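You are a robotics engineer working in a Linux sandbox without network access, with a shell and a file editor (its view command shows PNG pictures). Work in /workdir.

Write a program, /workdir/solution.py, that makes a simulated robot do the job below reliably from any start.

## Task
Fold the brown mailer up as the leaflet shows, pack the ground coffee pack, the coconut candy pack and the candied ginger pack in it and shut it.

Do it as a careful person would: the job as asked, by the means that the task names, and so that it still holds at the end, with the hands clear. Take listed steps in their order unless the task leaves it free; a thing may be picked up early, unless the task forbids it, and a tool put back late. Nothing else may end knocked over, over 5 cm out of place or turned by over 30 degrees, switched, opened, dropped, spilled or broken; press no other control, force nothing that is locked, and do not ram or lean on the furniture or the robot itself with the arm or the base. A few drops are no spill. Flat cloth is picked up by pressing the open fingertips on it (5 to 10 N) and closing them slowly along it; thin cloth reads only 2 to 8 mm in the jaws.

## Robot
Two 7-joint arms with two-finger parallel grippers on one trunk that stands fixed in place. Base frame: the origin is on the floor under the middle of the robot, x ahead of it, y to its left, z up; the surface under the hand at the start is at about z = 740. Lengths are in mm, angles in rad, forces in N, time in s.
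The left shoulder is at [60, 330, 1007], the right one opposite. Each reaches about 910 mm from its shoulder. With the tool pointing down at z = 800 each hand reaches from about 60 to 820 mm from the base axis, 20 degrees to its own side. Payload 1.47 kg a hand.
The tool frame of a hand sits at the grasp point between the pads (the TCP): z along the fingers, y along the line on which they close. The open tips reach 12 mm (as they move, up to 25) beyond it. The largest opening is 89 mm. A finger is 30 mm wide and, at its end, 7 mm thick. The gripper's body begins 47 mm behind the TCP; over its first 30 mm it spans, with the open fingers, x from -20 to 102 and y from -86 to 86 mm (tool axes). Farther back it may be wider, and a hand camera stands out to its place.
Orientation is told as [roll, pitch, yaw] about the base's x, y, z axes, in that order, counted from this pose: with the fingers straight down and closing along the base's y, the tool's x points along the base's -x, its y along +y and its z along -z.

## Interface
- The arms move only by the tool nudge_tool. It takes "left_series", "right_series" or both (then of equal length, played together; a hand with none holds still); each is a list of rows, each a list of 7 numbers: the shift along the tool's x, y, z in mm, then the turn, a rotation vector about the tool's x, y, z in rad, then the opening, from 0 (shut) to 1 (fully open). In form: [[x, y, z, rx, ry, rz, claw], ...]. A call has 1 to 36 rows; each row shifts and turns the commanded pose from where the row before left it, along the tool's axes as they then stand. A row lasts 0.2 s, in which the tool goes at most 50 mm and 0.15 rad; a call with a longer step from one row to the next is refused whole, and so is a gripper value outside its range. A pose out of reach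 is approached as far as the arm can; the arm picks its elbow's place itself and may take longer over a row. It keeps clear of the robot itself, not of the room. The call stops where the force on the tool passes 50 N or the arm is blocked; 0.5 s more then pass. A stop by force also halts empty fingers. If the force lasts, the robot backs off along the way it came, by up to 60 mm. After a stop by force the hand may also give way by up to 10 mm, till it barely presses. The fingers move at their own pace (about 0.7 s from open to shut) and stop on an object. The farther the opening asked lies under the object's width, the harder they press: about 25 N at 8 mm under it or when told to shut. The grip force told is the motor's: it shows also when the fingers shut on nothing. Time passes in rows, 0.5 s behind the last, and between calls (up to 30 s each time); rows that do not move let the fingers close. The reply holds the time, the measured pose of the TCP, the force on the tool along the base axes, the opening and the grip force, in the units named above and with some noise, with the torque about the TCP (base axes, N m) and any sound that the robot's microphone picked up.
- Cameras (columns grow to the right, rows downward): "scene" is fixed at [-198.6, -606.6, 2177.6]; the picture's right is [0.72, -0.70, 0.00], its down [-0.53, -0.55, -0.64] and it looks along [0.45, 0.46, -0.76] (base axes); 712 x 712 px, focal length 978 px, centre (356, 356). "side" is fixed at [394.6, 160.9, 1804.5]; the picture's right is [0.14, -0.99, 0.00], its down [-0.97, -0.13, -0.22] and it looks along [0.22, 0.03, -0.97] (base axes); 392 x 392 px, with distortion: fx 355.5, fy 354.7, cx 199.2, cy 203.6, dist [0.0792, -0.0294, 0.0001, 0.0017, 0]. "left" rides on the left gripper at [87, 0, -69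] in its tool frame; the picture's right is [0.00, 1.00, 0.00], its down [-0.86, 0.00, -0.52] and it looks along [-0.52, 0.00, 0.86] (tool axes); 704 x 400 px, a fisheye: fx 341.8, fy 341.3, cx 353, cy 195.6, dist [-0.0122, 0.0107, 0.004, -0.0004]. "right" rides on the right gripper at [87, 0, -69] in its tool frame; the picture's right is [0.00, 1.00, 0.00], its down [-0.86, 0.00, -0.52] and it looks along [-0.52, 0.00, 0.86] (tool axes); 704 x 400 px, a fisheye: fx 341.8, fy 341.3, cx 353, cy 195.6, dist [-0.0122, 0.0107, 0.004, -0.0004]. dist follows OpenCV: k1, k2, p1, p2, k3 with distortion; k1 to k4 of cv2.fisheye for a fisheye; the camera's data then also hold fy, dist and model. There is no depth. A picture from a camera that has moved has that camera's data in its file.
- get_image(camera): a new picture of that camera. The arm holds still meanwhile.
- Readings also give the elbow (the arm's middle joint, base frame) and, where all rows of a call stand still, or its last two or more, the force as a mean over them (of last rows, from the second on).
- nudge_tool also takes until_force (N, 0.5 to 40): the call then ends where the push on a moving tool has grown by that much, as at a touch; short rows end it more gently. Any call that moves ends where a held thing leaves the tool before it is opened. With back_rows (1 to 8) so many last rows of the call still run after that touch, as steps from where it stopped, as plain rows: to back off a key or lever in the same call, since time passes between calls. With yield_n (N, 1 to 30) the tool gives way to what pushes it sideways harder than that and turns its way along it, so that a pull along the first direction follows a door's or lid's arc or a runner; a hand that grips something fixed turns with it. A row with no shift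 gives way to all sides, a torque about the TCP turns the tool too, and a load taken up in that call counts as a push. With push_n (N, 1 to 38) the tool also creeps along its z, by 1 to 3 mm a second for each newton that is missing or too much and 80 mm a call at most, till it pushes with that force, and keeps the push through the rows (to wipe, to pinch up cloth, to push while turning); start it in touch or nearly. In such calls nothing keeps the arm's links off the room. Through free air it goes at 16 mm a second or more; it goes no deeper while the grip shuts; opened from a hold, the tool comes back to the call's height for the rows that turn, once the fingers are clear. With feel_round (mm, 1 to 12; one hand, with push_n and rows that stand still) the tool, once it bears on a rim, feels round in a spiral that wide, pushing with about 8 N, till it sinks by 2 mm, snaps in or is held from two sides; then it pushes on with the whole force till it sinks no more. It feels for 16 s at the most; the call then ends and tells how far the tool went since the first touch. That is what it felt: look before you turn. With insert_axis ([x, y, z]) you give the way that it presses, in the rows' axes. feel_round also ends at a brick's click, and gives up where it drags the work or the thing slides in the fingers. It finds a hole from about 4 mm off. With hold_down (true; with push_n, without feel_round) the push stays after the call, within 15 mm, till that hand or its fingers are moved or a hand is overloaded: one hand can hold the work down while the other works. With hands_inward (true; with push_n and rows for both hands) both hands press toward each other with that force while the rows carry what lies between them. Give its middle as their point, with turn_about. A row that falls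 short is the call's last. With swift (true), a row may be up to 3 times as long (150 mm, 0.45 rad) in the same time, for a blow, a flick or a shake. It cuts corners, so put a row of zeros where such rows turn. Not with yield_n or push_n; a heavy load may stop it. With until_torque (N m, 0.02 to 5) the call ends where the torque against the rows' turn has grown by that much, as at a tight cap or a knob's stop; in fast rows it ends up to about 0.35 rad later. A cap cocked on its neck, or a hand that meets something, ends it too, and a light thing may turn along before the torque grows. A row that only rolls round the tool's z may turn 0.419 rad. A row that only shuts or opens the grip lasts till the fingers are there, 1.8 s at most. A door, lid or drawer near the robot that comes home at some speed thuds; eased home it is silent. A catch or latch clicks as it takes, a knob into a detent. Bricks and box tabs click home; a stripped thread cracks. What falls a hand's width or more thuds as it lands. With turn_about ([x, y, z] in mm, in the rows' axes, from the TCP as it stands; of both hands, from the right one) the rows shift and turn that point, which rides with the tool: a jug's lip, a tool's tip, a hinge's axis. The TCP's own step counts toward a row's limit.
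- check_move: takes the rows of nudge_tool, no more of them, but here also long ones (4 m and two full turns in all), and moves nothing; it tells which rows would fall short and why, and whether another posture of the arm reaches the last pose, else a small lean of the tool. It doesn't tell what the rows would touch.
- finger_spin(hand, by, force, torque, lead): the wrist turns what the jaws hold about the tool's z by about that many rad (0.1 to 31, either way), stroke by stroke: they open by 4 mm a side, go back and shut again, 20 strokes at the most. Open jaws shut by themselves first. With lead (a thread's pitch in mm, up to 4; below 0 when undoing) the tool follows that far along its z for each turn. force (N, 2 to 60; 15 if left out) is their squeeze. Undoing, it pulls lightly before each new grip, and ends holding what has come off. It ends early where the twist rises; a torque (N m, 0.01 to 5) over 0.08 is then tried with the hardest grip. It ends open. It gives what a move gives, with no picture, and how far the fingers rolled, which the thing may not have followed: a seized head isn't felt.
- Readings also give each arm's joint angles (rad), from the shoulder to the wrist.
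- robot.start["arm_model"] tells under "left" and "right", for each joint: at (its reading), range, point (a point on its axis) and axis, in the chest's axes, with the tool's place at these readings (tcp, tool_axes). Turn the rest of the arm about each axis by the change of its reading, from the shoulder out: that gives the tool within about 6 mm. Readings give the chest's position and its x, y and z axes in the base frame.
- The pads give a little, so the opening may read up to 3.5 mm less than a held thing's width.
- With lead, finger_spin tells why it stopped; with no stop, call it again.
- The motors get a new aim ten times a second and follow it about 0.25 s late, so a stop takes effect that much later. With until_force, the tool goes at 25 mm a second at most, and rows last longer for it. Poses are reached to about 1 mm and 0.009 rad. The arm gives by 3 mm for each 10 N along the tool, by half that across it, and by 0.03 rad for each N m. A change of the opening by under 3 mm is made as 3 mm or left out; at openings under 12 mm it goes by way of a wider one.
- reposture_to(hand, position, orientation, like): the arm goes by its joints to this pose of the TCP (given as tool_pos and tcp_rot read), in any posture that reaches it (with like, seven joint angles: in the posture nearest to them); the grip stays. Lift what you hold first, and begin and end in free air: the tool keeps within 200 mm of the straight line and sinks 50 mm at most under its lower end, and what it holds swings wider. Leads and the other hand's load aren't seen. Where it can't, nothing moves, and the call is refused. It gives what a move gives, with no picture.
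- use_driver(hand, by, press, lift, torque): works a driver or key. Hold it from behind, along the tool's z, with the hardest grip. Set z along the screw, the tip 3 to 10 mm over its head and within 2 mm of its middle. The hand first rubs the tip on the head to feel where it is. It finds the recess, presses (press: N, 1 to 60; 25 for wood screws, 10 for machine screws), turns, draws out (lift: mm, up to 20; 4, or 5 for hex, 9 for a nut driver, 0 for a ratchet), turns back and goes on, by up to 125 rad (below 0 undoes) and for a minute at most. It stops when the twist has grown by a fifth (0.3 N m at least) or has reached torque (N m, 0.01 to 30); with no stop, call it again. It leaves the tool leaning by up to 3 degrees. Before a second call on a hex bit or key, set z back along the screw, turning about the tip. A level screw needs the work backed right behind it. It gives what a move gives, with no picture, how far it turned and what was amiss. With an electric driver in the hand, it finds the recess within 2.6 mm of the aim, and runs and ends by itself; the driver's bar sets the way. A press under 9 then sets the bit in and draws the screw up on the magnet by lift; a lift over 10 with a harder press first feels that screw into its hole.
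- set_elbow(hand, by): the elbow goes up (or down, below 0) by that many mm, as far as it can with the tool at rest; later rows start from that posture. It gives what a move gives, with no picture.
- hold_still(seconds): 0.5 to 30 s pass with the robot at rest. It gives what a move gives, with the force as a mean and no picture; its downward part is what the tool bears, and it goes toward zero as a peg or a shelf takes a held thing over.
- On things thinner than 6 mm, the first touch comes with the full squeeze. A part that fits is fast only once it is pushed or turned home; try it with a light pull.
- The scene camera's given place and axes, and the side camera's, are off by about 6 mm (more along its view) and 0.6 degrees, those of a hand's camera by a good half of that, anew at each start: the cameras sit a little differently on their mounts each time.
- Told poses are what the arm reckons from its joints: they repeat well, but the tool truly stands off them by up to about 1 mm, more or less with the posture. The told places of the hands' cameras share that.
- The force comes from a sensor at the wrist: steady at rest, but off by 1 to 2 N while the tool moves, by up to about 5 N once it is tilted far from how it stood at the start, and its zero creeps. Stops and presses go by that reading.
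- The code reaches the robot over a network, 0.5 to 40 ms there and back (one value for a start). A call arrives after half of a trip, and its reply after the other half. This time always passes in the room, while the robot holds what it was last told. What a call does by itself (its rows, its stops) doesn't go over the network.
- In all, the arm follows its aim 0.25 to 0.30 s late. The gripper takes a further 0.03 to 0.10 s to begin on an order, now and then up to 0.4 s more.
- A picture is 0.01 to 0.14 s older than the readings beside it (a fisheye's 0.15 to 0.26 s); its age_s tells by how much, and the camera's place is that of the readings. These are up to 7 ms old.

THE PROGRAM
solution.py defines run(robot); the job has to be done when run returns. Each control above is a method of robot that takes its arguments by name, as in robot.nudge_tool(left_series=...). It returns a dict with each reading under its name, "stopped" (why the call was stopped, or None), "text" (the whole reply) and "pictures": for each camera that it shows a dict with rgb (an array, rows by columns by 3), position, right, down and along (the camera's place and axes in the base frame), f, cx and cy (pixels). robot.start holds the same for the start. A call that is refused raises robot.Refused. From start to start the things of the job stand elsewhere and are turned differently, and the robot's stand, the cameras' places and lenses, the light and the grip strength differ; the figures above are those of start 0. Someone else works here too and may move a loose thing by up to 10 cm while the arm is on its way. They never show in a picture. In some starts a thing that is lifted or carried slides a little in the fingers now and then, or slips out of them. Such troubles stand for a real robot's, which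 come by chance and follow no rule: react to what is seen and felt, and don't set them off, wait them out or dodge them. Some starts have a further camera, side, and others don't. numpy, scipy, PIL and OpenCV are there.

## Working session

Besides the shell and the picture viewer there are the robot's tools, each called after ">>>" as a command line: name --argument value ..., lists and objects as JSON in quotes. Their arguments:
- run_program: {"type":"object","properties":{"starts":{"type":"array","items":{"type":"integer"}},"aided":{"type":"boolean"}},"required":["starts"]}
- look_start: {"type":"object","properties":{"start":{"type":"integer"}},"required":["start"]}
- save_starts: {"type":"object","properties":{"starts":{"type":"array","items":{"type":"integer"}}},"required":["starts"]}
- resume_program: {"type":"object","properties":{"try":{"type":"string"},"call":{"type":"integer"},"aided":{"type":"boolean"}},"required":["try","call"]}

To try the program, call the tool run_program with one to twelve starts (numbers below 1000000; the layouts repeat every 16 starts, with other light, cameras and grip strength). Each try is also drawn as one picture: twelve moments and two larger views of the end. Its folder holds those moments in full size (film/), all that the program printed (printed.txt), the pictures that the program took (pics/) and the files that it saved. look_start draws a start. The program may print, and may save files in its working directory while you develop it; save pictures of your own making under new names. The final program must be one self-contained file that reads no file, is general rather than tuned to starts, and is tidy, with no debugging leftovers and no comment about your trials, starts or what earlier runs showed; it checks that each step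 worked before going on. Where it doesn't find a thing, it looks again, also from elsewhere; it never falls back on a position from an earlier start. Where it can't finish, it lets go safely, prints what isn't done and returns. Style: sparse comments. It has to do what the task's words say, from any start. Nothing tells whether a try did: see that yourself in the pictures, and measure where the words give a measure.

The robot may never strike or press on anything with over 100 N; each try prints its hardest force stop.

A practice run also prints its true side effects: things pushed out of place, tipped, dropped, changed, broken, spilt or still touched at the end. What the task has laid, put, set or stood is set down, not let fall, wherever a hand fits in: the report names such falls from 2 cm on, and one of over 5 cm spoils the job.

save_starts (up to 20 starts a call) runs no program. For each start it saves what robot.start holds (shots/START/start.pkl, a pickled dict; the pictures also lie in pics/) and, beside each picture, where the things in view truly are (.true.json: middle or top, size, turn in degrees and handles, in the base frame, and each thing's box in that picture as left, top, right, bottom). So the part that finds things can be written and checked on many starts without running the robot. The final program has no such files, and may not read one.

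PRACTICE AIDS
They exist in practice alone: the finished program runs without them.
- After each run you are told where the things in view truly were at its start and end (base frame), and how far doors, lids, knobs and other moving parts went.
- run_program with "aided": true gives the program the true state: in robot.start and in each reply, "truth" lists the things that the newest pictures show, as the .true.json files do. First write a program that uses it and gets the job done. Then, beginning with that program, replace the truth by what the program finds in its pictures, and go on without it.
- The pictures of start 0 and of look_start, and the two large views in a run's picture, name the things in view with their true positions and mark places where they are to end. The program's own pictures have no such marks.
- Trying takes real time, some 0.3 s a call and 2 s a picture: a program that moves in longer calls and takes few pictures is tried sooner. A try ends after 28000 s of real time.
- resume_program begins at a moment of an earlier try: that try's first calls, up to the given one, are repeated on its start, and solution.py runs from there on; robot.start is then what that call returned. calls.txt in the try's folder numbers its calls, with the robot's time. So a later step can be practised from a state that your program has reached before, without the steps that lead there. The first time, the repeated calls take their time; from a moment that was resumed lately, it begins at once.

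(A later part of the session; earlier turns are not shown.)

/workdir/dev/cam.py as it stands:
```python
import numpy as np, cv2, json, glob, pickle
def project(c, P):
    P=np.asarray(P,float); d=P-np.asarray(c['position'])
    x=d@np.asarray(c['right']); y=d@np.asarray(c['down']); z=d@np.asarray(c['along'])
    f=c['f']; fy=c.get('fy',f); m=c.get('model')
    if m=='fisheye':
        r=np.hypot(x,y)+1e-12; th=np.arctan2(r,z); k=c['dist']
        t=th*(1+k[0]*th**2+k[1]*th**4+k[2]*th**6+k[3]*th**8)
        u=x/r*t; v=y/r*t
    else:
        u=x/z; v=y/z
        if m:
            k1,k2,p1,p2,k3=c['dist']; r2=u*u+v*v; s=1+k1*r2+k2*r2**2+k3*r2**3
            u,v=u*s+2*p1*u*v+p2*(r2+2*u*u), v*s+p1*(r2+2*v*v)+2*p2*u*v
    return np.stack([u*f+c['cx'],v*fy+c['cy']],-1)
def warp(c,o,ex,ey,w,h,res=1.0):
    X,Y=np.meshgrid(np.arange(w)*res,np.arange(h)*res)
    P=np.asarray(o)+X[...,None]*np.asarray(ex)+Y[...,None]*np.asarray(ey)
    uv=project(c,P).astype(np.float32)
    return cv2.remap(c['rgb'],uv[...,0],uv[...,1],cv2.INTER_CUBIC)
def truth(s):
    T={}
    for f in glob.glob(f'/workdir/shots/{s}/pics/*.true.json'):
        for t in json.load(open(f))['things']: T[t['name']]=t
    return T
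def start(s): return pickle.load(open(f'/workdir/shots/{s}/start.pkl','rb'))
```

```bash
cd /workdir; cat src/c_arms.py src/d_poses.py
```

```text
# ---------------------------------------------------------------- moving

STAY = None, None, None


def swing_and_yaw(hand, R):
    """Splits an orientation into a tilt and a yaw, counted the way that this wrist turns far."""
    axis = np.cross(-Z, R[:, 2])
    size = np.linalg.norm(axis)
    swing = axis / max(size, 1e-9) * np.arctan2(size, -R[2, 2])
    M = Rotation.from_rotvec(-swing).as_matrix() @ R @ DOWN
    return swing, (45 - SIDE[hand] * np.degrees(np.arctan2(M[1, 0], M[0, 0]))) % 360 - 45


def yawed(hand, yaw):
    return rot(Z, -SIDE[hand] * yaw) @ DOWN


def blend(hand, Ra, Rb, t):
    (sa, ya), (sb, yb) = swing_and_yaw(hand, Ra), swing_and_yaw(hand, Rb)
    return Rotation.from_rotvec(sa + (sb - sa) * t).as_matrix() @ yawed(hand, ya + (yb - ya) * t)


def shoulder(hand):
    return vec(60, -330 * SIDE[hand], 1007)


def stretch(hand, pose):
    """Distance from the shoulder to the wrist; the arm gives out at about 640."""
    fingers = pose[1][:, 2]
    wrist = pose[0] - 247 * fingers - shoulder(hand)
    along = wrist @ fingers
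    return np.hypot(np.linalg.norm(wrist - along * fingers) - 76, along)


def shifted(pose, by):
    return pose[0] + by, *pose[1:]


def raised(pose, by):
    return shifted(pose, by * Z)


def backed(pose, by):
    return shifted(pose, -by * pose[1][:, 2])


def along_with(pose, thing, goal):
    """The pose as it goes along when the thing is moved to the goal."""
    turn = goal.axes @ thing.axes.T
    return goal.origin + turn @ (pose[0] - thing.origin), turn @ pose[1], pose[2]


class Arms:
    """Moves the hands through poses: place, axes and opening, in the base frame."""

    def __init__(self, robot):
        self.robot, self.last, self.clicks, self.holding = robot, {}, 0, set()
        self.note(robot.start)
        self.aim = {hand: (*self.pose(hand), min(self.gap(hand), JAWS)) for hand in SIDE}

    def note(self, reply):
        self.last = {**self.last, **reply}
        self.clicks += 'click' in reply.get('text', '').partition('heard:')[2].partition('\n')[0]
        return reply

    def pose(self, hand):
        return vec(*self.last[hand + '_tool_pos']), Rotation.from_euler('xyz', self.last[hand + '_tcp_rot']).as_matrix() @ DOWN

    def gap(self, hand):
        return self.last[hand + '_gripper_width']

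    def force(self, hand):
        return vec(*self.last[hand + '_wrist_force'])

    def picture(self, camera):
        return self.note(self.robot.get_image(camera=camera))['pictures'][camera]

    def _steps(self, ways, step, turn):
        """Cuts the hands' ways into equally many short steps."""
        poses = {hand: [self.aim[hand]] for hand in ways}
        for i in range(max(map(len, ways.values()))):
            legs, n = {}, 1
            for hand, way in ways.items():
                a = poses[hand][-1]
                b = [old if new is None else new for old, new in zip(a, way[min(i, len(way) - 1)])]
                turns = [blend(hand, a[1], b[1], t) for t in np.linspace(0, 1, 5)]
                angle = 4 * max(Rotation.from_matrix(p.T @ q).magnitude() for p, q in zip(turns, turns[1:]))
                n = max(n, np.linalg.norm(b[0] - a[0]) / step, angle / turn)
                legs[hand] = a, b
            n = int(np.ceil(n - 1e-6))
            for hand, (a, b) in legs.items():
                poses[hand] += [(a[0] + (b[0] - a[0]) * k / n, blend(hand, a[1], b[1], k / n), b[2]) for k in range(1, n + 1)]
        return {hand: way[1:] for hand, way in poses.items()}

    def _rows(self, hand, poses):
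        return [[*map(float, a[1].T @ (b[0] - a[0])), *map(float, Rotation.from_matrix(a[1].T @ b[1]).as_rotvec()),
                 float(np.clip(b[2] / JAWS, 0, 1))] for a, b in zip([self.aim[hand]] + poses, poses)]

    def move(self, ways, step=40, turn=0.13, wait=0, **options):
        """Runs each hand through its poses, in which None keeps a part, and then waits that many seconds.
        Returns whether the touch that was asked for ended it."""
        ways = {hand: [STAY] for hand in self.holding} | ways
        poses = {hand: way + way[-1:] * round(5 * wait) for hand, way in self._steps(ways, step, turn).items()}
        done, total, again = 0, max(map(len, poses.values())), 4
        while done < total:
            series = {hand + '_series': self._rows(hand, way[done:done + 36]) for hand, way in poses.items()}
            reply = self.note(self.robot.nudge_tool(**series, **options))
            why = reply['stopped'] or next((line for line in reply['text'].split('\n') if 'out of reach' in line), None)
            if not why:
                done = min(done + 36, total)
                self.aim.update({hand: way[done - 1] for hand, way in poses.items()})
                continue
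            found = re.search(r'row (\d+)', why)
            row = min(done + int(found.group(1)) - 1, total - 1) if found else done
            for hand, way in poses.items():
                force = self.force(hand)
                give = force * vec(0.15, 0.15, 0.3) * (np.linalg.norm(force) > 2)
                self.aim[hand] = shifted((*self.pose(hand), way[row][2]), -give)
            if 'as was asked' in why:
                return True
            if 'held thing' not in why or not again:
                raise Trouble(why)
            done, again = max(row - 1, 0), again - 1
        for hand in poses.keys() - self.holding:
            if np.linalg.norm(self.force(hand)) < 1:
                (p, R, gap), (seen, axes) = self.aim[hand], self.pose(hand)
                self.aim[hand] = p + 0.6 * (seen - p), blend(hand, R, axes, 0.5), gap
        return False

    def go(self, hand, *poses, **how):
        return self.move({hand: list(poses)}, **how)

    def feel(self, hand, *poses):
        """Goes slowly, and no farther if it meets something."""
        if self.go(hand, *poses, step=10, until_force=7):
            raise Trouble('something is in the way')

    def jaws(self, hand, gap):
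        self.go(hand, (None, None, gap), wait=0.6)

    def bear(self, hand, push, most=30, zero=0):
        """Sinks the hand, by that many mm at most, till it pushes straight down with this force."""
        self.holding.add(hand)
        start = self.aim[hand][0]
        outward = unit((start - shoulder(hand)) * vec(1, 1, 0))
        for _ in range(12):
            p, force = self.aim[hand][0], self.force(hand) - zero
            down = min(0.3 * (push - force[2]), 5, most - start[2] + p[2])
            if abs(down) < 0.04 * push:
                break
            self.go(hand, (p - down * (Z + 0.28 * outward) + 0.1 * force * vec(1, 1, 0), None, None), step=2.5, wait=0.2)
        return self.force(hand)[2] > 0.7 * push

    def press(self, hand, pose, push):
        """Sets the fingertips down at this pose and presses straight down."""
        self.feel(hand, raised(pose, 4))
        zero = self.force(hand)
        self.go(hand, pose)
        if not self.bear(hand, push, 0.3 * push + 8, zero):
            raise Trouble('nothing bears under the fingers')

    def lift(self, hand, by=40):
        """Ends a press and raises the hand."""
        p = self.pose(hand)[0]
        self.go(hand, (p + Z, None, None), step=4)
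        self.holding.discard(hand)
        self.go(hand, (p + by * Z, None, None))

    def release(self, hand, gap=30, by=60):
        """Ends a grip and draws the hand back."""
        self.go(hand, (*self.pose(hand), None), step=3)
        self.jaws(hand, gap)
        self.holding.discard(hand)
        self.go(hand, backed(self.aim[hand], by), step=20)


# ---------------------------------------------------------------- poses at the mailer (s: -1 on its left, 1 on its right)

def leaning(side=0, front=0, camera=-Y):
    """Tool axes with the hand leaning out to the right and to the front by these angles."""
    return frame(vec(-np.tan(np.radians(side)), np.tan(np.radians(front)), -1), camera)


def between(at, knots, *tables):
    return [np.interp(at, knots, table) for table in tables]


def home(hand):
    return vec(370, -340 * SIDE[hand], 1020), None, None


def stroke(box, shift, turn, edge):
    """A hand, where it presses and where it ends, to drag the blank part of the way; the card lags the fingers."""
    sites = [vec(-103, 0, 3), vec(103, 0, 3)] + [vec(-92, 154, 3), vec(92, 154, 3)] * (box.angles['back'] < 10)
    options = []
    whole = min(1, 90 / max(np.linalg.norm(shift), 1), 45 / max(abs(turn), 1))
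    for part, site, hand, camera in itertools.product(whole * vec(1, 0.7, 0.4), sites, SIDE, (X, -X)):
        arm = box.axes @ (site - 55 * Y)
        way, twist = (part * shift + rot(Z, part * turn) @ arm - arm) / 0.68, part * turn / 0.6
        start = box.tips(site, leaning(camera=camera), JAWS)
        end = start[0] + way, rot(Z, twist) @ start[1], JAWS
        yaw = swing_and_yaw(hand, start[1])[1]
        far = max(stretch(hand, start), stretch(hand, end))
        if (far < 620 and start[0][0] + min(0, 0.8 * way[0]) > edge + 25
                and all(0 < y < 290 for y in (yaw, yaw - SIDE[hand] * twist))):
            options.append((100 * part / whole - far / 10 - abs(yaw - 130) / 20, hand, start, end))
    if not options:
        raise Trouble('the blank lies out of reach')
    return max(options, key=lambda option: option[0])[1:]


def pack_grips(pack, leans=(12,), widths=(44,)):
    """Grips on a pack: hand, pose with the jaws open, width between them, and how awkward it is."""
    for hand, lean, width, turn in itertools.product(SIDE, leans, widths, (0, 180)):
        across = pack.moved(0, 0, turn + 90 * (width > 44))
        pose = *across.tips(max(10, 3 + 15 * abs(sin(lean))) * Z, leaning(0, lean), width)[:2], min(width + 30, JAWS)
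        yaw, far = swing_and_yaw(hand, pose[1])[1], max(stretch(hand, pose), stretch(hand, backed(pose, 110)))
        if -10 < yaw < 300 and far < 615 and pack.origin[1] * SIDE[hand] < 60:
            yield hand, pose, width, abs(yaw) / 20 + abs(lean) / 3 + max(far, 560) / 5 + width / 5


def flank(box, point):
    """The shut fingers from the front, with their upper flank at this point."""
    R = leaning(0, 30)
    return box.tips(point - 15 * R[:, 0] * np.sign(R[2, 0]) + 18 * R[:, 2], R)


def under_front(box, angle):
    """Lifting the front wall and the base together, about the back crease."""
    return flank(box, vec(35, 52 - 157 * cos(angle) - 1.5 * sin(angle), 157 * sin(angle)))


def round_front(box, angle):
    along, normal = vec(0, -cos(angle), sin(angle)), vec(0, -sin(angle), -cos(angle))
    hinge = vec(35, -52, 1.5) + 1.5 * normal
    return flank(box, hinge + 53 * along) if angle < 60 else box.touch(hinge + 38 * along, normal, leaning(0, 30))


def round_back(box, angle):
    u, r, side = between(angle, (15, 45, 100, 112, 120, 128, 135), (125, 118, 112, 100, 60, 0, -20),
                         (118, 118, 115, 110, 90, 50, 38), (50, 50, 50, 40, 15, 0, 0))
    R = leaning(side, camera=Y)
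    along, normal = vec(0, cos(angle), sin(angle)), vec(0, sin(angle), -cos(angle))
    past_wing = max(0, R[:, 2] @ normal) * (140 - u) / sin(50)
    return box.touch(vec(u, 52, 1.5) + r * along + (1.5 + past_wing) * normal, normal, R)


def round_back_ear(box, s, angle):
    side, front, z, r, v = between(angle, (0, 50, 90, 130), (50, 48, 25, 5), (0, 12, 20, 18), (14, 16, 20, 22),
                                   (40, 37, 33, 33), (52, 52, 52, 57))
    along, normal = vec(s * cos(angle), -sin(angle), 0), vec(s * sin(angle), cos(angle), 0)
    return box.touch(vec(s * 100, v, z) + r * along + 1.5 * normal, normal, leaning(s * side, front))


def round_front_ear(box, s, angle):
    along, normal = vec(s * cos(angle), sin(angle), 0), vec(s * sin(angle), -cos(angle), 0)
    return box.touch(vec(s * 100, -52, 14) + 33 * along + 1.5 * normal, normal, leaning())


def round_wing(box, s, angle):
    side, front = between(angle, (0, 50, 90, 130, 160), (35, 35, 20, 5, 0), (0, 10, 18, 22, 25))
    along, normal = vec(s * cos(angle), -sin(angle), 0), vec(s * sin(angle), cos(angle), 0)
    return box.touch(vec(s * 92, 52, 112) + 38 * along + 1.5 * normal, normal, leaning(s * side, front))


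def inner_finger(box, s, corner, v, R, gap):
    """The pose with the inner finger's outer corner at this (distance from the middle, height)."""
    inward = R[:, 1] * np.sign(-s * R[0, 1])
    return box.tips(vec(s * corner[0], v, corner[1]) - (gap / 2 + 6) * inward, R, gap)


def raising_side(box, s, angle):
    side, front, v = between(angle, (20, 45, 60, 90), (30, 30, 32, 22), (0, 0, 5, 12), (-35, -25, -15, -3))
    along, normal = vec(cos(angle), sin(angle)), vec(sin(angle), -cos(angle))
    corner = vec(103, 1.5) + 1.5 * normal
    if angle < 60:
        corner += 112 * along + 22 * vec(-sin(side), -cos(side)) + 6 * vec(cos(side), -sin(side))
    else:
        corner += np.interp(angle, (60, 90), (90, 97)) * along + np.interp(angle, (60, 80), (6, 0)) * normal
    return inner_finger(box, s, corner, v, leaning(s * side, front), 0)


def on_inner_wall(angle, r):
    """A point on the inner wall and its normal, seen from the front, with it tipped this far over the outer one."""
    top = min(0.9 * angle, 88)
    along, normal = vec(-sin(angle), cos(angle)), vec(cos(angle), sin(angle))
    return vec(103 - 7 * sin(top), 54.5 + 7 * cos(top)) + r * along + 1.5 * normal, normal


def tipping_side(box, s, angle, r):
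    (u, z), (nu, nz) = on_inner_wall(angle, r)
    return box.touch(vec(s * u, -3, z), vec(s * nu, 0, nz), leaning(s * np.interp(angle, (0, 60), (26, 0)), 12))


def rolling_side(box, s, angle, gap):
    corner = on_inner_wall(angle, 36)[0] + vec(-6, 2)
    return inner_finger(box, s, corner, -3, leaning(s * np.interp(angle, (95, 115), (-6, 0)), 12), gap)


def pinching_side(box, s, gap):
    return box.tips(vec(s * (104.5 - gap / 2), -3, np.interp(gap, (10, 36), (14, 26))), leaning(0, 12), gap)


def wringing_side(box, s, lean, z):
    """The jaws lean inward on the double wall: the inner tip at its foot, the outer pad at its top."""
    gap = 10 * cos(lean) + (55 - z) * sin(lean)
    return *box.tips(vec(s * (94.5 + gap / 2), -3, z), leaning(-s * lean, 12), gap)[:2], 0


def lid_point(lid, tuck, along_lid, along_tuck=0, out=0):
    """A point of the lid, or of the tuck flap, that far outside its middle plane."""
    last = lid + tuck if along_tuck else lid
    return (vec(0, 52, 54.5) + along_lid * vec(0, -sin(lid), cos(lid)) + along_tuck * vec(0, -sin(last), cos(last))
            + out * vec(0, cos(last), sin(last)))


def on_tuck(box, lid, tuck, gap, r=22):
    return *box.tips(30 * X + lid_point(lid, tuck, 99, r), rot(X, lid + tuck) @ leaning(camera=X), 3)[:2], gap


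def behind_lid(box, lid):
    """The open jaws upright, with the rear fingertip on the lid's outside."""
    return box.tips(20 * X + lid_point(lid, 0, 82, 0, 1.5) - 37.5 * Y, leaning(camera=X), 75)


def astride(box, lid, tuck, along_lid):
    """The jaws astride the edge between lid and tuck flap, one fingertip on each."""
    rear, front = lid_point(lid, tuck, along_lid, 0, 1.5), lid_point(lid, tuck, 99, 33, 1.5)
    return box.tips(20 * X + (rear + front) / 2, frame(np.cross(rear - front, X), X), np.linalg.norm(rear - front))


def pushing_lid(box, z, lean, gap):
    """The rear fingertip at this height on the lid, the front one clear of the front wall."""
    R = rot(X, lean) @ leaning(camera=X)
    return box.tips(vec(20, gap - 60, z) + gap / 2 * R[:, 1], R, gap)
```

```bash
cd /workdir; cat src/e_job.py
```

```text
# ---------------------------------------------------------------- the job

def sweep(first, last, step):
    return np.linspace(first, last, 1 + int(np.ceil(abs(last - first) / step)))


class Job:
    def __init__(self, robot):
        self.arms = Arms(robot)
        self.tones = {hand: table_tone(self.arms.picture(hand)['rgb']) for hand in SIDE}
        self.mounts = {hand: np.zeros(6) for hand in SIDE}
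        self.box, self.edge, self.packs, self.packed = Thing('mailer', 560, 0, 0), None, {}, []

    def views(self, poses):
        self.arms.move({hand: [pose] for hand, pose in poses.items()})
        return [View(hand, self.arms.picture(hand), self.tones[hand], self.mounts[hand]) for hand in poses]

    def overview(self, x):
        """Pictures of the whole table, first looking ahead and then to the sides."""
        return [view for place, yaw in (((max(x - 150, 300), 200, 1080), 0), ((x, 230, 1050), 90))
                for view in self.views({hand: (vec(1, -s, 1) * place, yawed(hand, yaw), 0) for hand, s in SIDE.items()})]

    def survey(self):
        box = locate(self.box, self.views(dict.fromkeys(SIDE, STAY)), (), 300, 300, 180) or self.box
        views = self.overview(np.clip(box.origin[0] - 30, 330, 620))
        box = locate(box, views, (), 300, 300, 180)
        if not box:
            raise Trouble('the blank is not to be seen')
        self.box = fit(box, views, (), self.mounts)[0]
        self.edge = table_edge(views[2:])
        for name in PACKS:
            self.find(name, views)

    def find(self, name, views=None):
        views = views or self.overview(self.edge + 130)
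        self.packs[name] = locate(Thing(name, self.edge + 220, 0, 0), views, (), 200, 560, 90)
        if not self.packs[name]:
            raise Trouble(f'the {name} is not to be seen')

    def calibrate(self):
        """Finds how the cameras sit, from the flat blank seen with each hand turned three ways."""
        box = self.look()
        views = []
        for point, lean, camera in ((vec(150, -60, 230), 0, -Y), (vec(170, 20, 220), 0, -X), (vec(150, 130, 210), 25, Y)):
            views += self.views({hand: box.tips(point * vec(s, 1, 1), leaning(0, lean, camera * vec(s, 1, 1)))
                                 for hand, s in SIDE.items()})
        self.box = fit(box, views, (), self.mounts)[0]

    def look(self, hands=SIDE):
        """Finds the mailer again with the hands that are free, and returns it with its folds as they are seen."""
        loose = {name: 3 if angle == 90 else 8 if angle else 2 for name, angle in self.box.angles.items() if name != 'base'}
        x, y = self.box.faces().mean(0)[:2]
        for back, apart, z in ((110, 170, 980), (150, 240, 1080)):
            self.seen = self.views({hand: (vec(max(x - back, 240), y - SIDE[hand] * apart, z), DOWN, 0)
                                    for hand in hands if hand not in self.arms.holding})
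            box = locate(self.box, self.seen, loose)
            if box:
                self.box = box.folded(self.box.angles)
                return box
        raise Trouble('the mailer is not to be seen')

    def confirm(self, slack=7):
        """Looks whether the mailer is where it was taken hold of."""
        before = self.box
        if self.look().off(before) > slack:
            raise Trouble('the mailer has shifted')
        return self.box

    def expect(self, angles, slack):
        """Looks whether these folds have taken."""
        self.box = self.box.folded(angles)
        seen = self.look()
        for name, angle in angles.items():
            if seen.angles[name] < angle - slack:
                raise Trouble(f'the {name} stands at {seen.angles[name]:.0f} degrees only')

    # Packs

    def take(self, name, **choice):
        """Grips a pack, looking again on the way. Returns the hand and the pack as it lay."""
        a = self.arms
        for _ in range(6):
            grips = list(pack_grips(self.packs[name], **choice))
            if not grips:
                raise Trouble(f'the {name} lies out of reach')
            hand, pose, width, _ = min(grips, key=lambda grip: grip[3])
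            guess = self.packs[name]
            a.move({hand: [(None, None, pose[2])], OTHER[hand]: [home(OTHER[hand])]})
            pack = locate(guess, self.views({hand: backed(pose, 110)}), turn=90)
            if not pack:
                self.find(name)
                continue
            pack = self.packs[name] = pack.moved(0, 0, 180 * (abs(wrap(pack.yaw - guess.yaw)) > 90))
            if pack.off(guess) > 25:
                continue
            pose = along_with(pose, guess, pack)
            a.go(hand, backed(pose, 35))
            if not a.go(hand, pose, step=10, until_force=6):
                there = locate(pack, self.views({hand: STAY}), turn=90)
                if there and np.linalg.norm(there.origin - pack.origin) < 7:
                    a.jaws(hand, width - 3)
                    if abs(a.gap(hand) - width) < 2.2:
                        return hand, pack
            a.jaws(hand, pose[2])
            a.go(hand, backed(pose, 110))
        raise Trouble(f'the {name} could not be gripped')

    def park(self, name):
        """Sets a pack aside if it lies in the way or is hard to reach."""
        a, pack = self.arms, self.packs[name]
        middle = self.box.at(55 * Y)[1]
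        if min(abs(pack.origin[1] - middle), abs(pack.origin[1])) > 300 and any(pack_grips(pack)):
            return
        hand, pack = self.take(name, leans=(12, 25, 35, -25, -35, -50), widths=(44, 70))
        y = max(430, 310 - SIDE[hand] * middle)
        spots = [vec(self.edge + x, -SIDE[hand] * (y + out), TABLE) for out, x in itertools.product((0, 110), (70, 160))]
        others = [self.packs[other].origin for other in PACKS if other != name]
        spot = max(spots, key=lambda spot: min(110, *(np.linalg.norm(spot - other) for other in others)))
        grip = a.aim[hand]
        end = shifted(grip, spot - pack.origin)
        gap = a.gap(hand)
        a.go(hand, raised(grip, 27), raised(end, 27), raised(end, 10), step=25)
        a.go(hand, raised(end, -2), step=2, until_force=3)
        held = a.gap(hand) > gap - 1.5
        a.jaws(hand, gap + 20)
        self.packs[name] = pack.moved(*(spot - pack.origin)[:2], 0)
        a.go(hand, backed(end, 110))
        if not held:
            self.find(name)
            raise Trouble(f'the {name} slipped')

    def pack(self, name, u):
        a = self.arms
        hand, pack = self.take(name)
        box, grip, R = self.box, a.aim[hand], leaning(0, 12)
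        end = *box.tips(vec(u, 3, 13), R, 44)[:2], None
        over = *box.tips(vec(0.85 * u, 3, 13), R, 44)[:2], None
        beside = *box.tips(vec(SIDE[hand] * 260, -10, 40), R, 44)[:2], None
        a.go(hand, raised(grip, 27), beside, step=30)
        if a.gap(hand) < 42:
            a.go(hand, raised(beside, 150))
            self.find(name)
            raise Trouble(f'the {name} slipped')
        a.go(hand, raised(beside, 45), backed(over, 72), backed(over, 62), step=25)
        a.feel(hand, backed(over, 10), raised(end, 8))
        a.go(hand, raised(end, -3), step=2, until_force=3)
        a.jaws(hand, 48)
        a.go(hand, raised(end, 18), backed(over, 40), backed(over, 110), step=20)
        self.look([hand])
        self.packs[name] = Thing(name, *self.box.at(vec(u, 3, 0))[:2], self.box.yaw)
        if coloured(self.packs[name], self.seen) < 0.4:
            raise Trouble(f'the {name} is not in its place')

    # Holding and moving the mailer

    def slide_to_edge(self):
        """Drags the blank till its front wall overhangs the table's edge."""
        a = self.arms
        for _ in range(16):
            box = self.look()
            turn, shift = wrap(-90 - box.yaw), vec(self.edge + 108, 0, TABLE) - box.at(55 * Y)
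            if abs(turn) < 5 and abs(box.origin[0] - self.edge - 53) < 9 and abs(shift[1]) < 45:
                return
            shift[1] -= np.clip(shift[1], -25, 25)
            hand, start, end = stroke(box, shift, turn, self.edge)
            a.move({hand: [raised(start, 130), raised(start, 30)], OTHER[hand]: [home(OTHER[hand])]})
            a.press(hand, start, 10)
            a.go(hand, shifted(end, a.aim[hand][0] - start[0]), step=12, turn=0.08)
            a.lift(hand, 130)
        raise Trouble('the blank could not be brought to the edge')

    def hold_down(self, u, v, R=leaning(-20, 0, -X), gap=0, push=25):
        """The left hand presses a flat panel on the table."""
        pose = self.box.tips(vec(u, v, 3 + 15 * abs(R[2, 0]) + (gap / 2 + 6) * abs(R[2, 1])), R, gap)
        self.arms.go('left', raised(pose, 110), raised(pose, 30))
        self.arms.press('left', pose, push)
        return self.confirm()

    def pinch(self, hand, point, R, gap, push, most):
        """Grips a wall from above and holds the mailer down by it."""
        a, pose = self.arms, (*self.box.tips(point, R, 6)[:2], gap)
        a.go(hand, backed(pose, 110), backed(pose, 42))
        a.feel(hand, pose)
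        a.jaws(hand, 0)
        if a.gap(hand) < 1.5:
            raise Trouble('the jaws missed the wall')
        a.bear(hand, push, most)

    def hold_side(self, hand):
        self.pinch(hand, vec(SIDE[hand] * 99.5, -15, 34), leaning(0, 20), 28, 5, 4)
        return self.confirm()

    def carry(self, hand, behind_edge, y, yaw):
        goal = Thing('mailer', self.edge + behind_edge, y, yaw, self.box.angles)
        self.arms.go(hand, along_with(self.arms.aim[hand], self.box, goal), step=10, turn=0.05)
        self.box = goal
        return self.confirm(12)

    # Folding. The card springs back, so each crease is bent well past its angle and held there a while.

    def reach_under_front(self):
        a, below, aside = self.arms, flank(self.box, vec(35, -108, -5)), flank(self.box, vec(35, -130, -5))
        a.go('right', raised(aside, 120), raised(aside, 35))
        a.feel('right', aside)
        a.go('right', below)
        return below, aside

    def bend_back(self, first, most, seconds):
        a, box = self.arms, self.box
        aside, clear = 55 * box.axes[:, 0], box.tips(vec(240, 20, 140), leaning(35, 0, Y))
        a.go('right', clear, shifted(round_back(box, first), aside + 60 * Z), shifted(round_back(box, first), aside))
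        a.go('right', *(round_back(box, t) for t in sweep(first, most, 4.5)), step=12, wait=seconds)
        a.go('right', *(round_back(box, t) for t in sweep(most, 0.45 * most, 4.5)),
             shifted(round_back(box, 0.45 * most), aside), step=14)
        a.go('right', clear)

    def start_back(self):
        """Lifts the base about the back crease, so that the back wall will stand off the table, and bends that on."""
        a = self.arms
        self.slide_to_edge()
        if self.box.angles['back'] < 20:
            box = self.hold_down(-15, 78)
            way_in = self.reach_under_front()
            a.go('right', *(under_front(box, t) for t in sweep(0, 65, 5)), step=10, wait=2)
            a.go('right', *(under_front(box, t) for t in sweep(60, 0, 5)), *way_in, step=15)
            a.go('right', raised(way_in[1], 30), box.tips(vec(200, -140, 130), leaning(0, 30)))
            a.lift('left', 70)
            self.box = box.folded({'back': 30})
        self.hold_down(-15, -25, leaning(-10, 25, -X))
        self.bend_back(15, 110, 2)
        a.lift('left', 70)
        self.expect({'back': 55}, 15)

    def fold_front(self):
        a = self.arms
        self.slide_to_edge()
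        box = self.hold_down(-15, 10)
        self.reach_under_front()
        a.go('right', *(round_front(box, t) for t in sweep(0, 146, 10)), step=6, wait=7)
        a.go('right', *(round_front(box, t) for t in sweep(130, 60, 10)), step=8)
        a.go('right', box.tips(vec(200, -130, 120), leaning(0, 30)))
        a.lift('left', 90)
        self.expect({'front': 82}, 10)

    def fold_back(self):
        self.hold_down(-185, 0, gap=76, push=30)
        self.bend_back(45, 146, 7)
        self.arms.lift('left', 120)
        self.expect({'back': 80}, 10)

    def fold_ears(self, hand):
        a, s, holder = self.arms, SIDE[hand], OTHER[hand]
        a.go(holder, self.box.tips(vec(-s * 140, -55, 150), leaning(camera=-s * X), 34))
        self.pinch(holder, vec(-s * 65, -53, 20), leaning(camera=-s * X), 34, 4, 2)
        box = self.confirm()
        aside = shifted(round_back_ear(box, s, -18), 50 * s * box.axes[:, 0])
        a.go(hand, raised(aside, 100), aside)
        a.go(hand, *(round_back_ear(box, s, t) for t in sweep(-15, 160, 10)), step=8, wait=2)
        a.go(hand, *(round_back_ear(box, s, t) for t in sweep(160, 60, 10)), box.tips(vec(s * 150, 0, 80), leaning(s * 20)), step=12)
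        a.go(hand, raised(round_front_ear(box, s, -25), 66), round_front_ear(box, s, -25))
        a.go(hand, *(round_front_ear(box, s, t) for t in sweep(-25, 160, 10)), step=8, wait=2)
        a.go(hand, *(round_front_ear(box, s, t) for t in sweep(160, 60, 10)), box.tips(vec(s * 160, -30, 90), leaning()), step=12)
        a.release(holder, by=130)
        self.expect({hand + ' front ear': 88, hand + ' back ear': 86, 'back': 74}, 12)

    def roll_side(self, hand):
        """Raises the outer wall over the ears, rolls the inner one down behind them and presses its tab home."""
        a, s, holder = self.arms, SIDE[hand], OTHER[hand]
        if self.box.angles[holder + ' outer']:
            self.hold_side(holder)
        else:
            # Pushing the other ears' tips down stands both long walls upright.
            self.pinch(holder, vec(-s * 100, 3.5, 24), leaning(0, 10), 40, 27, 25)
            a.bear(holder, 10)
            self.box = self.box.folded({name: 90 for name in MAILER if 'front' in name or 'back' in name})
            self.confirm()
        box = self.carry(holder, 25, -10 * s + 10, -90 - 12 * s)
        below, aside = (shifted(raising_side(box, s, 0), box.axes @ vec(s * out, 0, -5)) for out in (3, 25))
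        a.go(hand, raised(aside, 100), raised(aside, 35))
        a.feel(hand, aside)
        a.go(hand, below, *(raising_side(box, s, t) for t in sweep(0, 90, 6)), step=10)
        a.go(hand, *(tipping_side(box, s, t, 18) for t in sweep(0, 105, 5)), step=8, wait=3)
        a.go(hand, tipping_side(box, s, 90, 18), tipping_side(box, s, 88, 36),
             *(rolling_side(box, s, 90, gap) for gap in sweep(0, 60, 10)), step=4)
        a.go(hand, *(rolling_side(box, s, t, np.interp(t, (115, 130, 140), (60, 46, 38))) for t in sweep(95, 140, 5)), step=8)
        a.go(hand, *(pinching_side(box, s, gap) for gap in (32, 28, 22, 18)), step=8, wait=0.4)
        a.go(hand, wringing_side(box, s, 5, 22), step=3, wait=0.8)
        a.go(hand, wringing_side(box, s, 14, 16), step=2, turn=0.03)
        a.bear(hand, 28, 12)
        a.release(hand, 34)
        top = box.tips(vec(s * 98.5, 0, 60), leaning(0, 12))
        a.go(hand, raised(top, 15), wait=0.4)
        a.press(hand, top, 22)
        a.lift(hand, 30)
        self.expect({hand + ' outer': 90, hand + ' top': 90, hand + ' inner': 90}, 12)
        self.carry(holder, 75, 0, -90) if s > 0 else None
        a.release(holder)
        self.look()

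    def fold_wing(self, hand):
        a, s = self.arms, SIDE[hand]
        box = self.hold_side(OTHER[hand])
        aside = shifted(round_wing(box, s, -20), 40 * s * box.axes[:, 0])
        a.go(hand, raised(aside, 40), aside)
        a.go(hand, *(round_wing(box, s, t) for t in sweep(-20, 185, 10)), step=8, wait=7)
        a.go(hand, *(round_wing(box, s, t) for t in sweep(185, 75, 10)), box.tips(vec(s * 160, -20, 150), leaning(s * 20, 10)), step=12)
        a.release(OTHER[hand], 28)
        self.expect({hand + ' wing': 101}, 12)

    def crease_tuck(self):
        a = self.arms
        box = self.hold_side('left')
        a.go('right', box.tips(vec(200, 0, 240), leaning(camera=X), 40), on_tuck(box, 0, 0, 40, 75))
        a.feel('right', on_tuck(box, 0, 0, 40))
        a.jaws('right', 0)
        a.go('right', *(on_tuck(box, -t / 7.5, t, 0) for t in sweep(0, 112, 7)), step=10, wait=7)
        a.go('right', *(on_tuck(box, t / 3 - 15, 112 - t, 0) for t in sweep(0, 45, 5)), step=10)
        a.jaws('right', 30)
        a.go('right', on_tuck(box, 0, 67, 30, 70), step=15)
        a.go('right', box.tips(vec(140, -50, 230), leaning(camera=X)))
        a.release('left', 28)
        self.expect({'tuck': 64}, 15)

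    def shut(self):
        """Tips the lid, squeezes the tuck flap under it till it hangs behind the front wall, and pushes the lid home."""
        a = self.arms
        top = self.box.tips(vec(-97, -10, 61), leaning(-65))
        a.go('left', raised(backed(top, 80), 60), raised(backed(top, 20), 15))
        a.press('left', top, 20)
        box = self.confirm()
        first = box.angles['lid'] - 8
        a.go('right', box.tips(vec(170, -40, 240), leaning(camera=X), 75), raised(behind_lid(box, first), 70))
        a.go('right', behind_lid(box, first), step=20)
        a.go('right', *(behind_lid(box, t) for t in sweep(first, 52, 5)), step=8)
        a.go('right', astride(box, 52, 60, 82), step=4, wait=0.6)
        for state in ((52, 80, 74), (52, 95, 66), (52, 105, 60), (53, 114, 56), (61, 114, 54), (68, 110, 53)):
            a.go('right', astride(box, *state), step=3, turn=0.04, wait=0.2)
        gap = a.aim['right'][2]
        a.go('right', pushing_lid(box, 71, 12, gap), step=3, turn=0.04)
        a.lift('left', 15)
        a.go('left', backed(a.aim['left'], 60))
        a.go('right', *(pushing_lid(box, z, lean, gap) for z, lean in ((62, 7), (55, 0), (51, 0))), step=3, turn=0.04, wait=1)
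        a.go('right', raised(a.aim['right'], 15), step=3)
        a.go('right', box.tips(vec(60, -20, 150), leaning(camera=X), gap))
        self.expect({'lid': 90, 'tuck': 90, 'left wing': 90, 'right wing': 90}, 5)

    def steps(self):
        yield 'find the things', self.survey
        for name in PACKS:
            yield f'set the {name} aside', self.park, name
        yield 'bring the blank to the edge', self.slide_to_edge
        yield 'set up the cameras', self.calibrate
        yield 'crease the back wall', self.start_back
        yield 'fold the front wall', self.fold_front
        yield 'fold the back wall', self.fold_back
        for hand in SIDE:
            yield f'fold the {hand} ears', self.fold_ears, hand
        for hand in SIDE:
            yield f'fold the {hand} side', self.roll_side, hand
        right, middle, left = sorted(PACKS, key=lambda name: self.packs[name].origin[1])
        for name, u in ((left, -59), (right, 59), (middle, 0)):
            yield f'put the {name} in', self.pack, name, u
        self.look()
        for hand in SIDE:
            yield f'fold the {hand} wing', self.fold_wing, hand
        yield 'crease the tuck flap', self.crease_tuck
        yield 'shut the lid', self.shut
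```

```bash
cd /workdir; cat src/z_dev.py; cat dev/vv.py
```

```text
# ================================================================ development aids
import pickle, sys, traceback, time
np.set_printoptions(precision=1, suppress=True, linewidth=200)
NAMES = {'coffee pack': 'ground coffee pack', 'coconut pack': 'coconut candy pack', 'ginger pack': 'candied ginger pack', 'mailer': 'brown mailer'}
TRUTH, CALLS, JOB, LOOKS = {}, [-1], [], [0]
_note, _move, _locate = Arms.note, Arms.move, locate


def short(n):
    return n.replace('brown mailer ', '').replace(' wall', '').replace('lid wing', 'wing').replace(' flap', '')


def log(*a):
    print(f'[{CALLS[0]}]', *a)


def noted(self, reply):
    CALLS[0] += 1
    tr = reply.get('truth') or []
    if isinstance(tr, dict): tr = tr['things']
    for t in tr: TRUTH[short(t['name'])] = t | {'call': CALLS[0]}
    if 'text' in reply and CALLS[0] > 0:
        ex = [l for l in reply['text'].split('\n') if not l.startswith(('t:', 'left_', 'right_', 'chest', 'stopped')) and 'allow a turn' not in l and 'picture' not in l and 'stops so far' not in l and l.strip() not in ('', 'taken')]
        if ex: log('  note:', [e[:150] for e in ex])
        if reply.get('stopped'): log('  stop:', reply['stopped'][:90])
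    return _note(self, reply)


def true_thing(name, since=4):
    t = TRUTH.get(NAMES[name])
    if not t: return None
    thing = Thing(name, *t['centre'][:2], t['yaw'])
    if name == 'mailer':
        thing = thing.folded({n: TRUTH[n]['now'] for n in MAILER if n in TRUTH and 'now' in TRUTH[n]})
        pts = [(vec(0, 0), t['centre'][:2])] + [(vec(*p), TRUTH[n]['pivot'][:2]) for n, p in (('front', (0, -51.5)), ('back', (0, 51.5)), ('left outer', (-103, 0)), ('right outer', (103, 0)))
               if n in TRUTH and TRUTH[n]['call'] >= t['call'] - 3]
        if len(pts) > 2 and t['tilt'] < 2:
            A = [r for p, _ in pts for r in ([1, 0, *(rot(Z, t['yaw'] + 90)[:1, :2] @ p)], [0, 1, *(rot(Z, t['yaw'] + 90)[1:2, :2] @ p)])] + [[0, 0, 57.3]]
            b = [c for p, q in pts for c in vec(*q) - thing.at(vec(*p, 0))[:2]] + [0]
            d = np.linalg.lstsq(np.array(A), np.array(b), rcond=None)[0]
            thing = thing.moved(d[0], d[1], np.degrees(d[2]))
    return thing


def angles_text(angles, names=None):
    return ' '.join(f"{''.join(w[0] for w in n.split())}={v:.0f}" for n, v in angles.items() if abs(v) > 2.5 and (names is None or n in names))


def spied(thing, views, loose=(), *a, **k):
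    t0 = time.time()
    found = _locate(thing, views, loose, *a, **k)
    share, true = locate.share, true_thing(thing.name)
    LOOKS[0] += 1
    pack = lambda t: t and (t.name, *t.origin[:2], t.yaw, t.angles)
    if SAVE:
        small = [(v.hand, {**v.picture, 'rgb': cv2.imencode('.png', v.picture['rgb'])[1]}) for v in views]
        pickle.dump(dict(views=small, tones=JOB[0].tones, mounts=dict(JOB[0].mounts), prior=pack(thing), loose=dict(loose), true=pack(true), args=(a, k), step=JOB[1]), open(f'look{LOOKS[0]:03d}.pkl', 'wb'))
    text = f'look{LOOKS[0]} {thing.name} x{len(views)} share {share:.2f} '
    if found:
        text += f'{found.origin[:2]} {found.yaw:.1f} {angles_text(found.angles)}'
    if true:
        fresh = [n for n in MAILER if n in TRUTH and TRUTH[n]['call'] > CALLS[0] - 4]
        turn = found and wrap(2 * (found.yaw - true.yaw)) / 2
        text += (f' ERR {found.origin[:2] - true.origin[:2]} {turn:.1f}' if found else ' NONE') + f" TRUE {angles_text(true.angles, fresh)} tilt {TRUTH[NAMES[thing.name]]['tilt']}"
        if USE_TRUTH == 'all' or USE_TRUTH and (not found or found.moved(0, 0, true.yaw - found.yaw + turn).off(true) > (USE_TRUTH if thing.name == 'mailer' else 15)):
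            text += ' USED TRUTH'
            found = true.folded({n: thing.angles[n] for n in true.angles if n not in fresh})
        elif USE_TRUTH and thing.name == 'mailer':
            found = found.folded({n: true.angles[n] if n in fresh else thing.angles[n] for n in true.angles})
    log(text)
    return found


def moved(self, ways, step=40, turn=0.13, wait=0, **options):
    out = _move(self, ways, step, turn, wait, **options)
    who = [f for f in traceback.extract_stack() if f.name not in ('moved', 'go', 'feel')][-1]
    if JOB and step <= 15 and who.name not in ('bear', 'lift', 'release') and CHATTY:
        box = JOB[0].box
        text = ' '.join(f"{h[0]}:{box.axes.T @ (self.pose(h)[0] + self.pose(h)[1][:, 2] * reach(self.gap(h)) - box.origin)} F{box.axes.T @ self.force(h)} w{self.gap(h)}" for h in SIDE if h in ways or h in self.holding)
        if CHATTY > 1 and TRUTH and 'until_force' not in options:
            for c in ('scene', *ways): self.picture(c)
            m = TRUTH['brown mailer']
            text += f" | {m['centre']} {m['yaw']} {m['tilt']} " + angles_text(true_thing('mailer').angles, [n for n in MAILER if n in TRUTH and TRUTH[n]['call'] > CALLS[0] - 2])
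        log(f"{who.name}:{who.lineno} t={self.last['t']:.0f}", text)
    return out


Arms.note, Arms.move, locate = noted, moved, spied


def remember(job, name):
    pack = lambda t: t and (t.name, *t.origin[:2], t.yaw, t.angles)
    state = dict(tones=job.tones, mounts=job.mounts, box=pack(job.box), edge=job.edge, packs={n: pack(p) for n, p in job.packs.items()}, step=name, aim=job.arms.aim, calls=CALLS[0])
    pickle.dump(state, open(f'state{CALLS[0]:04d}.pkl', 'wb'))


def run(robot):
    job = Job(robot)
    JOB[:] = job, ''
    skip = None
    if RESUME:
        state = pickle.load(open(RESUME, 'rb'))
        job.tones, job.mounts, job.edge, skip = state['tones'], state['mounts'], state['edge'], state['step']
        job.box, job.packs = Thing(*state['box']), {n: Thing(*p) for n, p in state['packs'].items()}
        CALLS[0] += state['calls']
    for name, step, *args in job.steps():
        if skip not in (None, name): continue
        skip, JOB[1] = None, name
        remember(job, name)
        log(f"===== {name} t={job.arms.last['t']:.0f} edge {job.edge} clicks {job.arms.clicks}")
        if name == UNTIL: return
        try:
            step(*args)
        except Trouble as trouble:
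            log('TROUBLE', trouble, [f'{f.name}:{f.lineno}' for f in traceback.extract_tb(sys.exc_info()[2])][1:4])
            for c in ('scene', 'left', 'right'): job.arms.picture(c)
            if TRUTH: log(true_thing('mailer').origin, angles_text(true_thing('mailer').angles))
            return
    log('mounts', job.mounts)
    job.arms.move({hand: [home(hand)] for hand in SIDE})
import json, glob, time, sys, pickle
from cam import start, truth
for f in ('a_geo','b_see'): exec(open(f'/workdir/src/{f}.py').read())
np.set_printoptions(precision=2,suppress=True,linewidth=220)
NAMES={'coffee pack':'ground coffee pack','coconut pack':'coconut candy pack','ginger pack':'candied ginger pack','mailer':'brown mailer'}
def load(f):
    c=json.load(open(f[:-4]+'.json')); c={k:np.array(v) if isinstance(v,list) else v for k,v in c.items()}
    c['rgb']=cv2.imread(f)[...,::-1].copy(); return c
def draw(view,box,span=4,im=None):
    if im is None: im=view.picture['rgb'][...,::-1].copy()
    P,T=box.rims()
    out=np.cross(P-view.eye,T); out/=np.linalg.norm(out,axis=1)[:,None]
    sil=np.flatnonzero(box.covers(view.eye,P-.5*out)!=box.covers(view.eye,P+.5*out))
    idx,pl,_=view.outline(box,span); m=np.sum((P[idx]-view.eye)@view.axes*pl,1); good=set(idx[abs(m)<2.5])
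    for i in sil:
        v,u=view.pixels(P[i]); 
        if abs(u)<2000 and abs(v)<2000: cv2.circle(im,(int(u*16),int(v*16)),20,(0,255,0) if i in good else (255,0,255),-1,cv2.LINE_AA,4)
    return im
def grid(ims,cols,f='/tmp/m.png',sc=1):
    ims=[cv2.resize(i,None,fx=sc,fy=sc,interpolation=cv2.INTER_AREA) for i in ims]
    while len(ims)%cols: ims.append(ims[0]*0)
    cv2.imwrite(f,np.vstack([np.hstack(ims[i:i+cols]) for i in range(0,len(ims),cols)]))
def look(run,n,mounts=None):
    L=pickle.load(open(glob.glob(f'/workdir/runs/{run}*/look{n:03d}.pkl')[0] if isinstance(n,int) else n,'rb'))
    m=mounts or L['mounts']
    L['V']=[View(h,{**p,'rgb':cv2.imdecode(p['rgb'],1)},L['tones'][h],m[h]) for h,p in L['views']]
    L['prior']=Thing(*L['prior']); L['true']=L['true'] and Thing(*L['true']); return L
def err(a,b): return np.r_[a.origin[:2]-b.origin[:2],wrap(a.yaw-b.yaw)]
```

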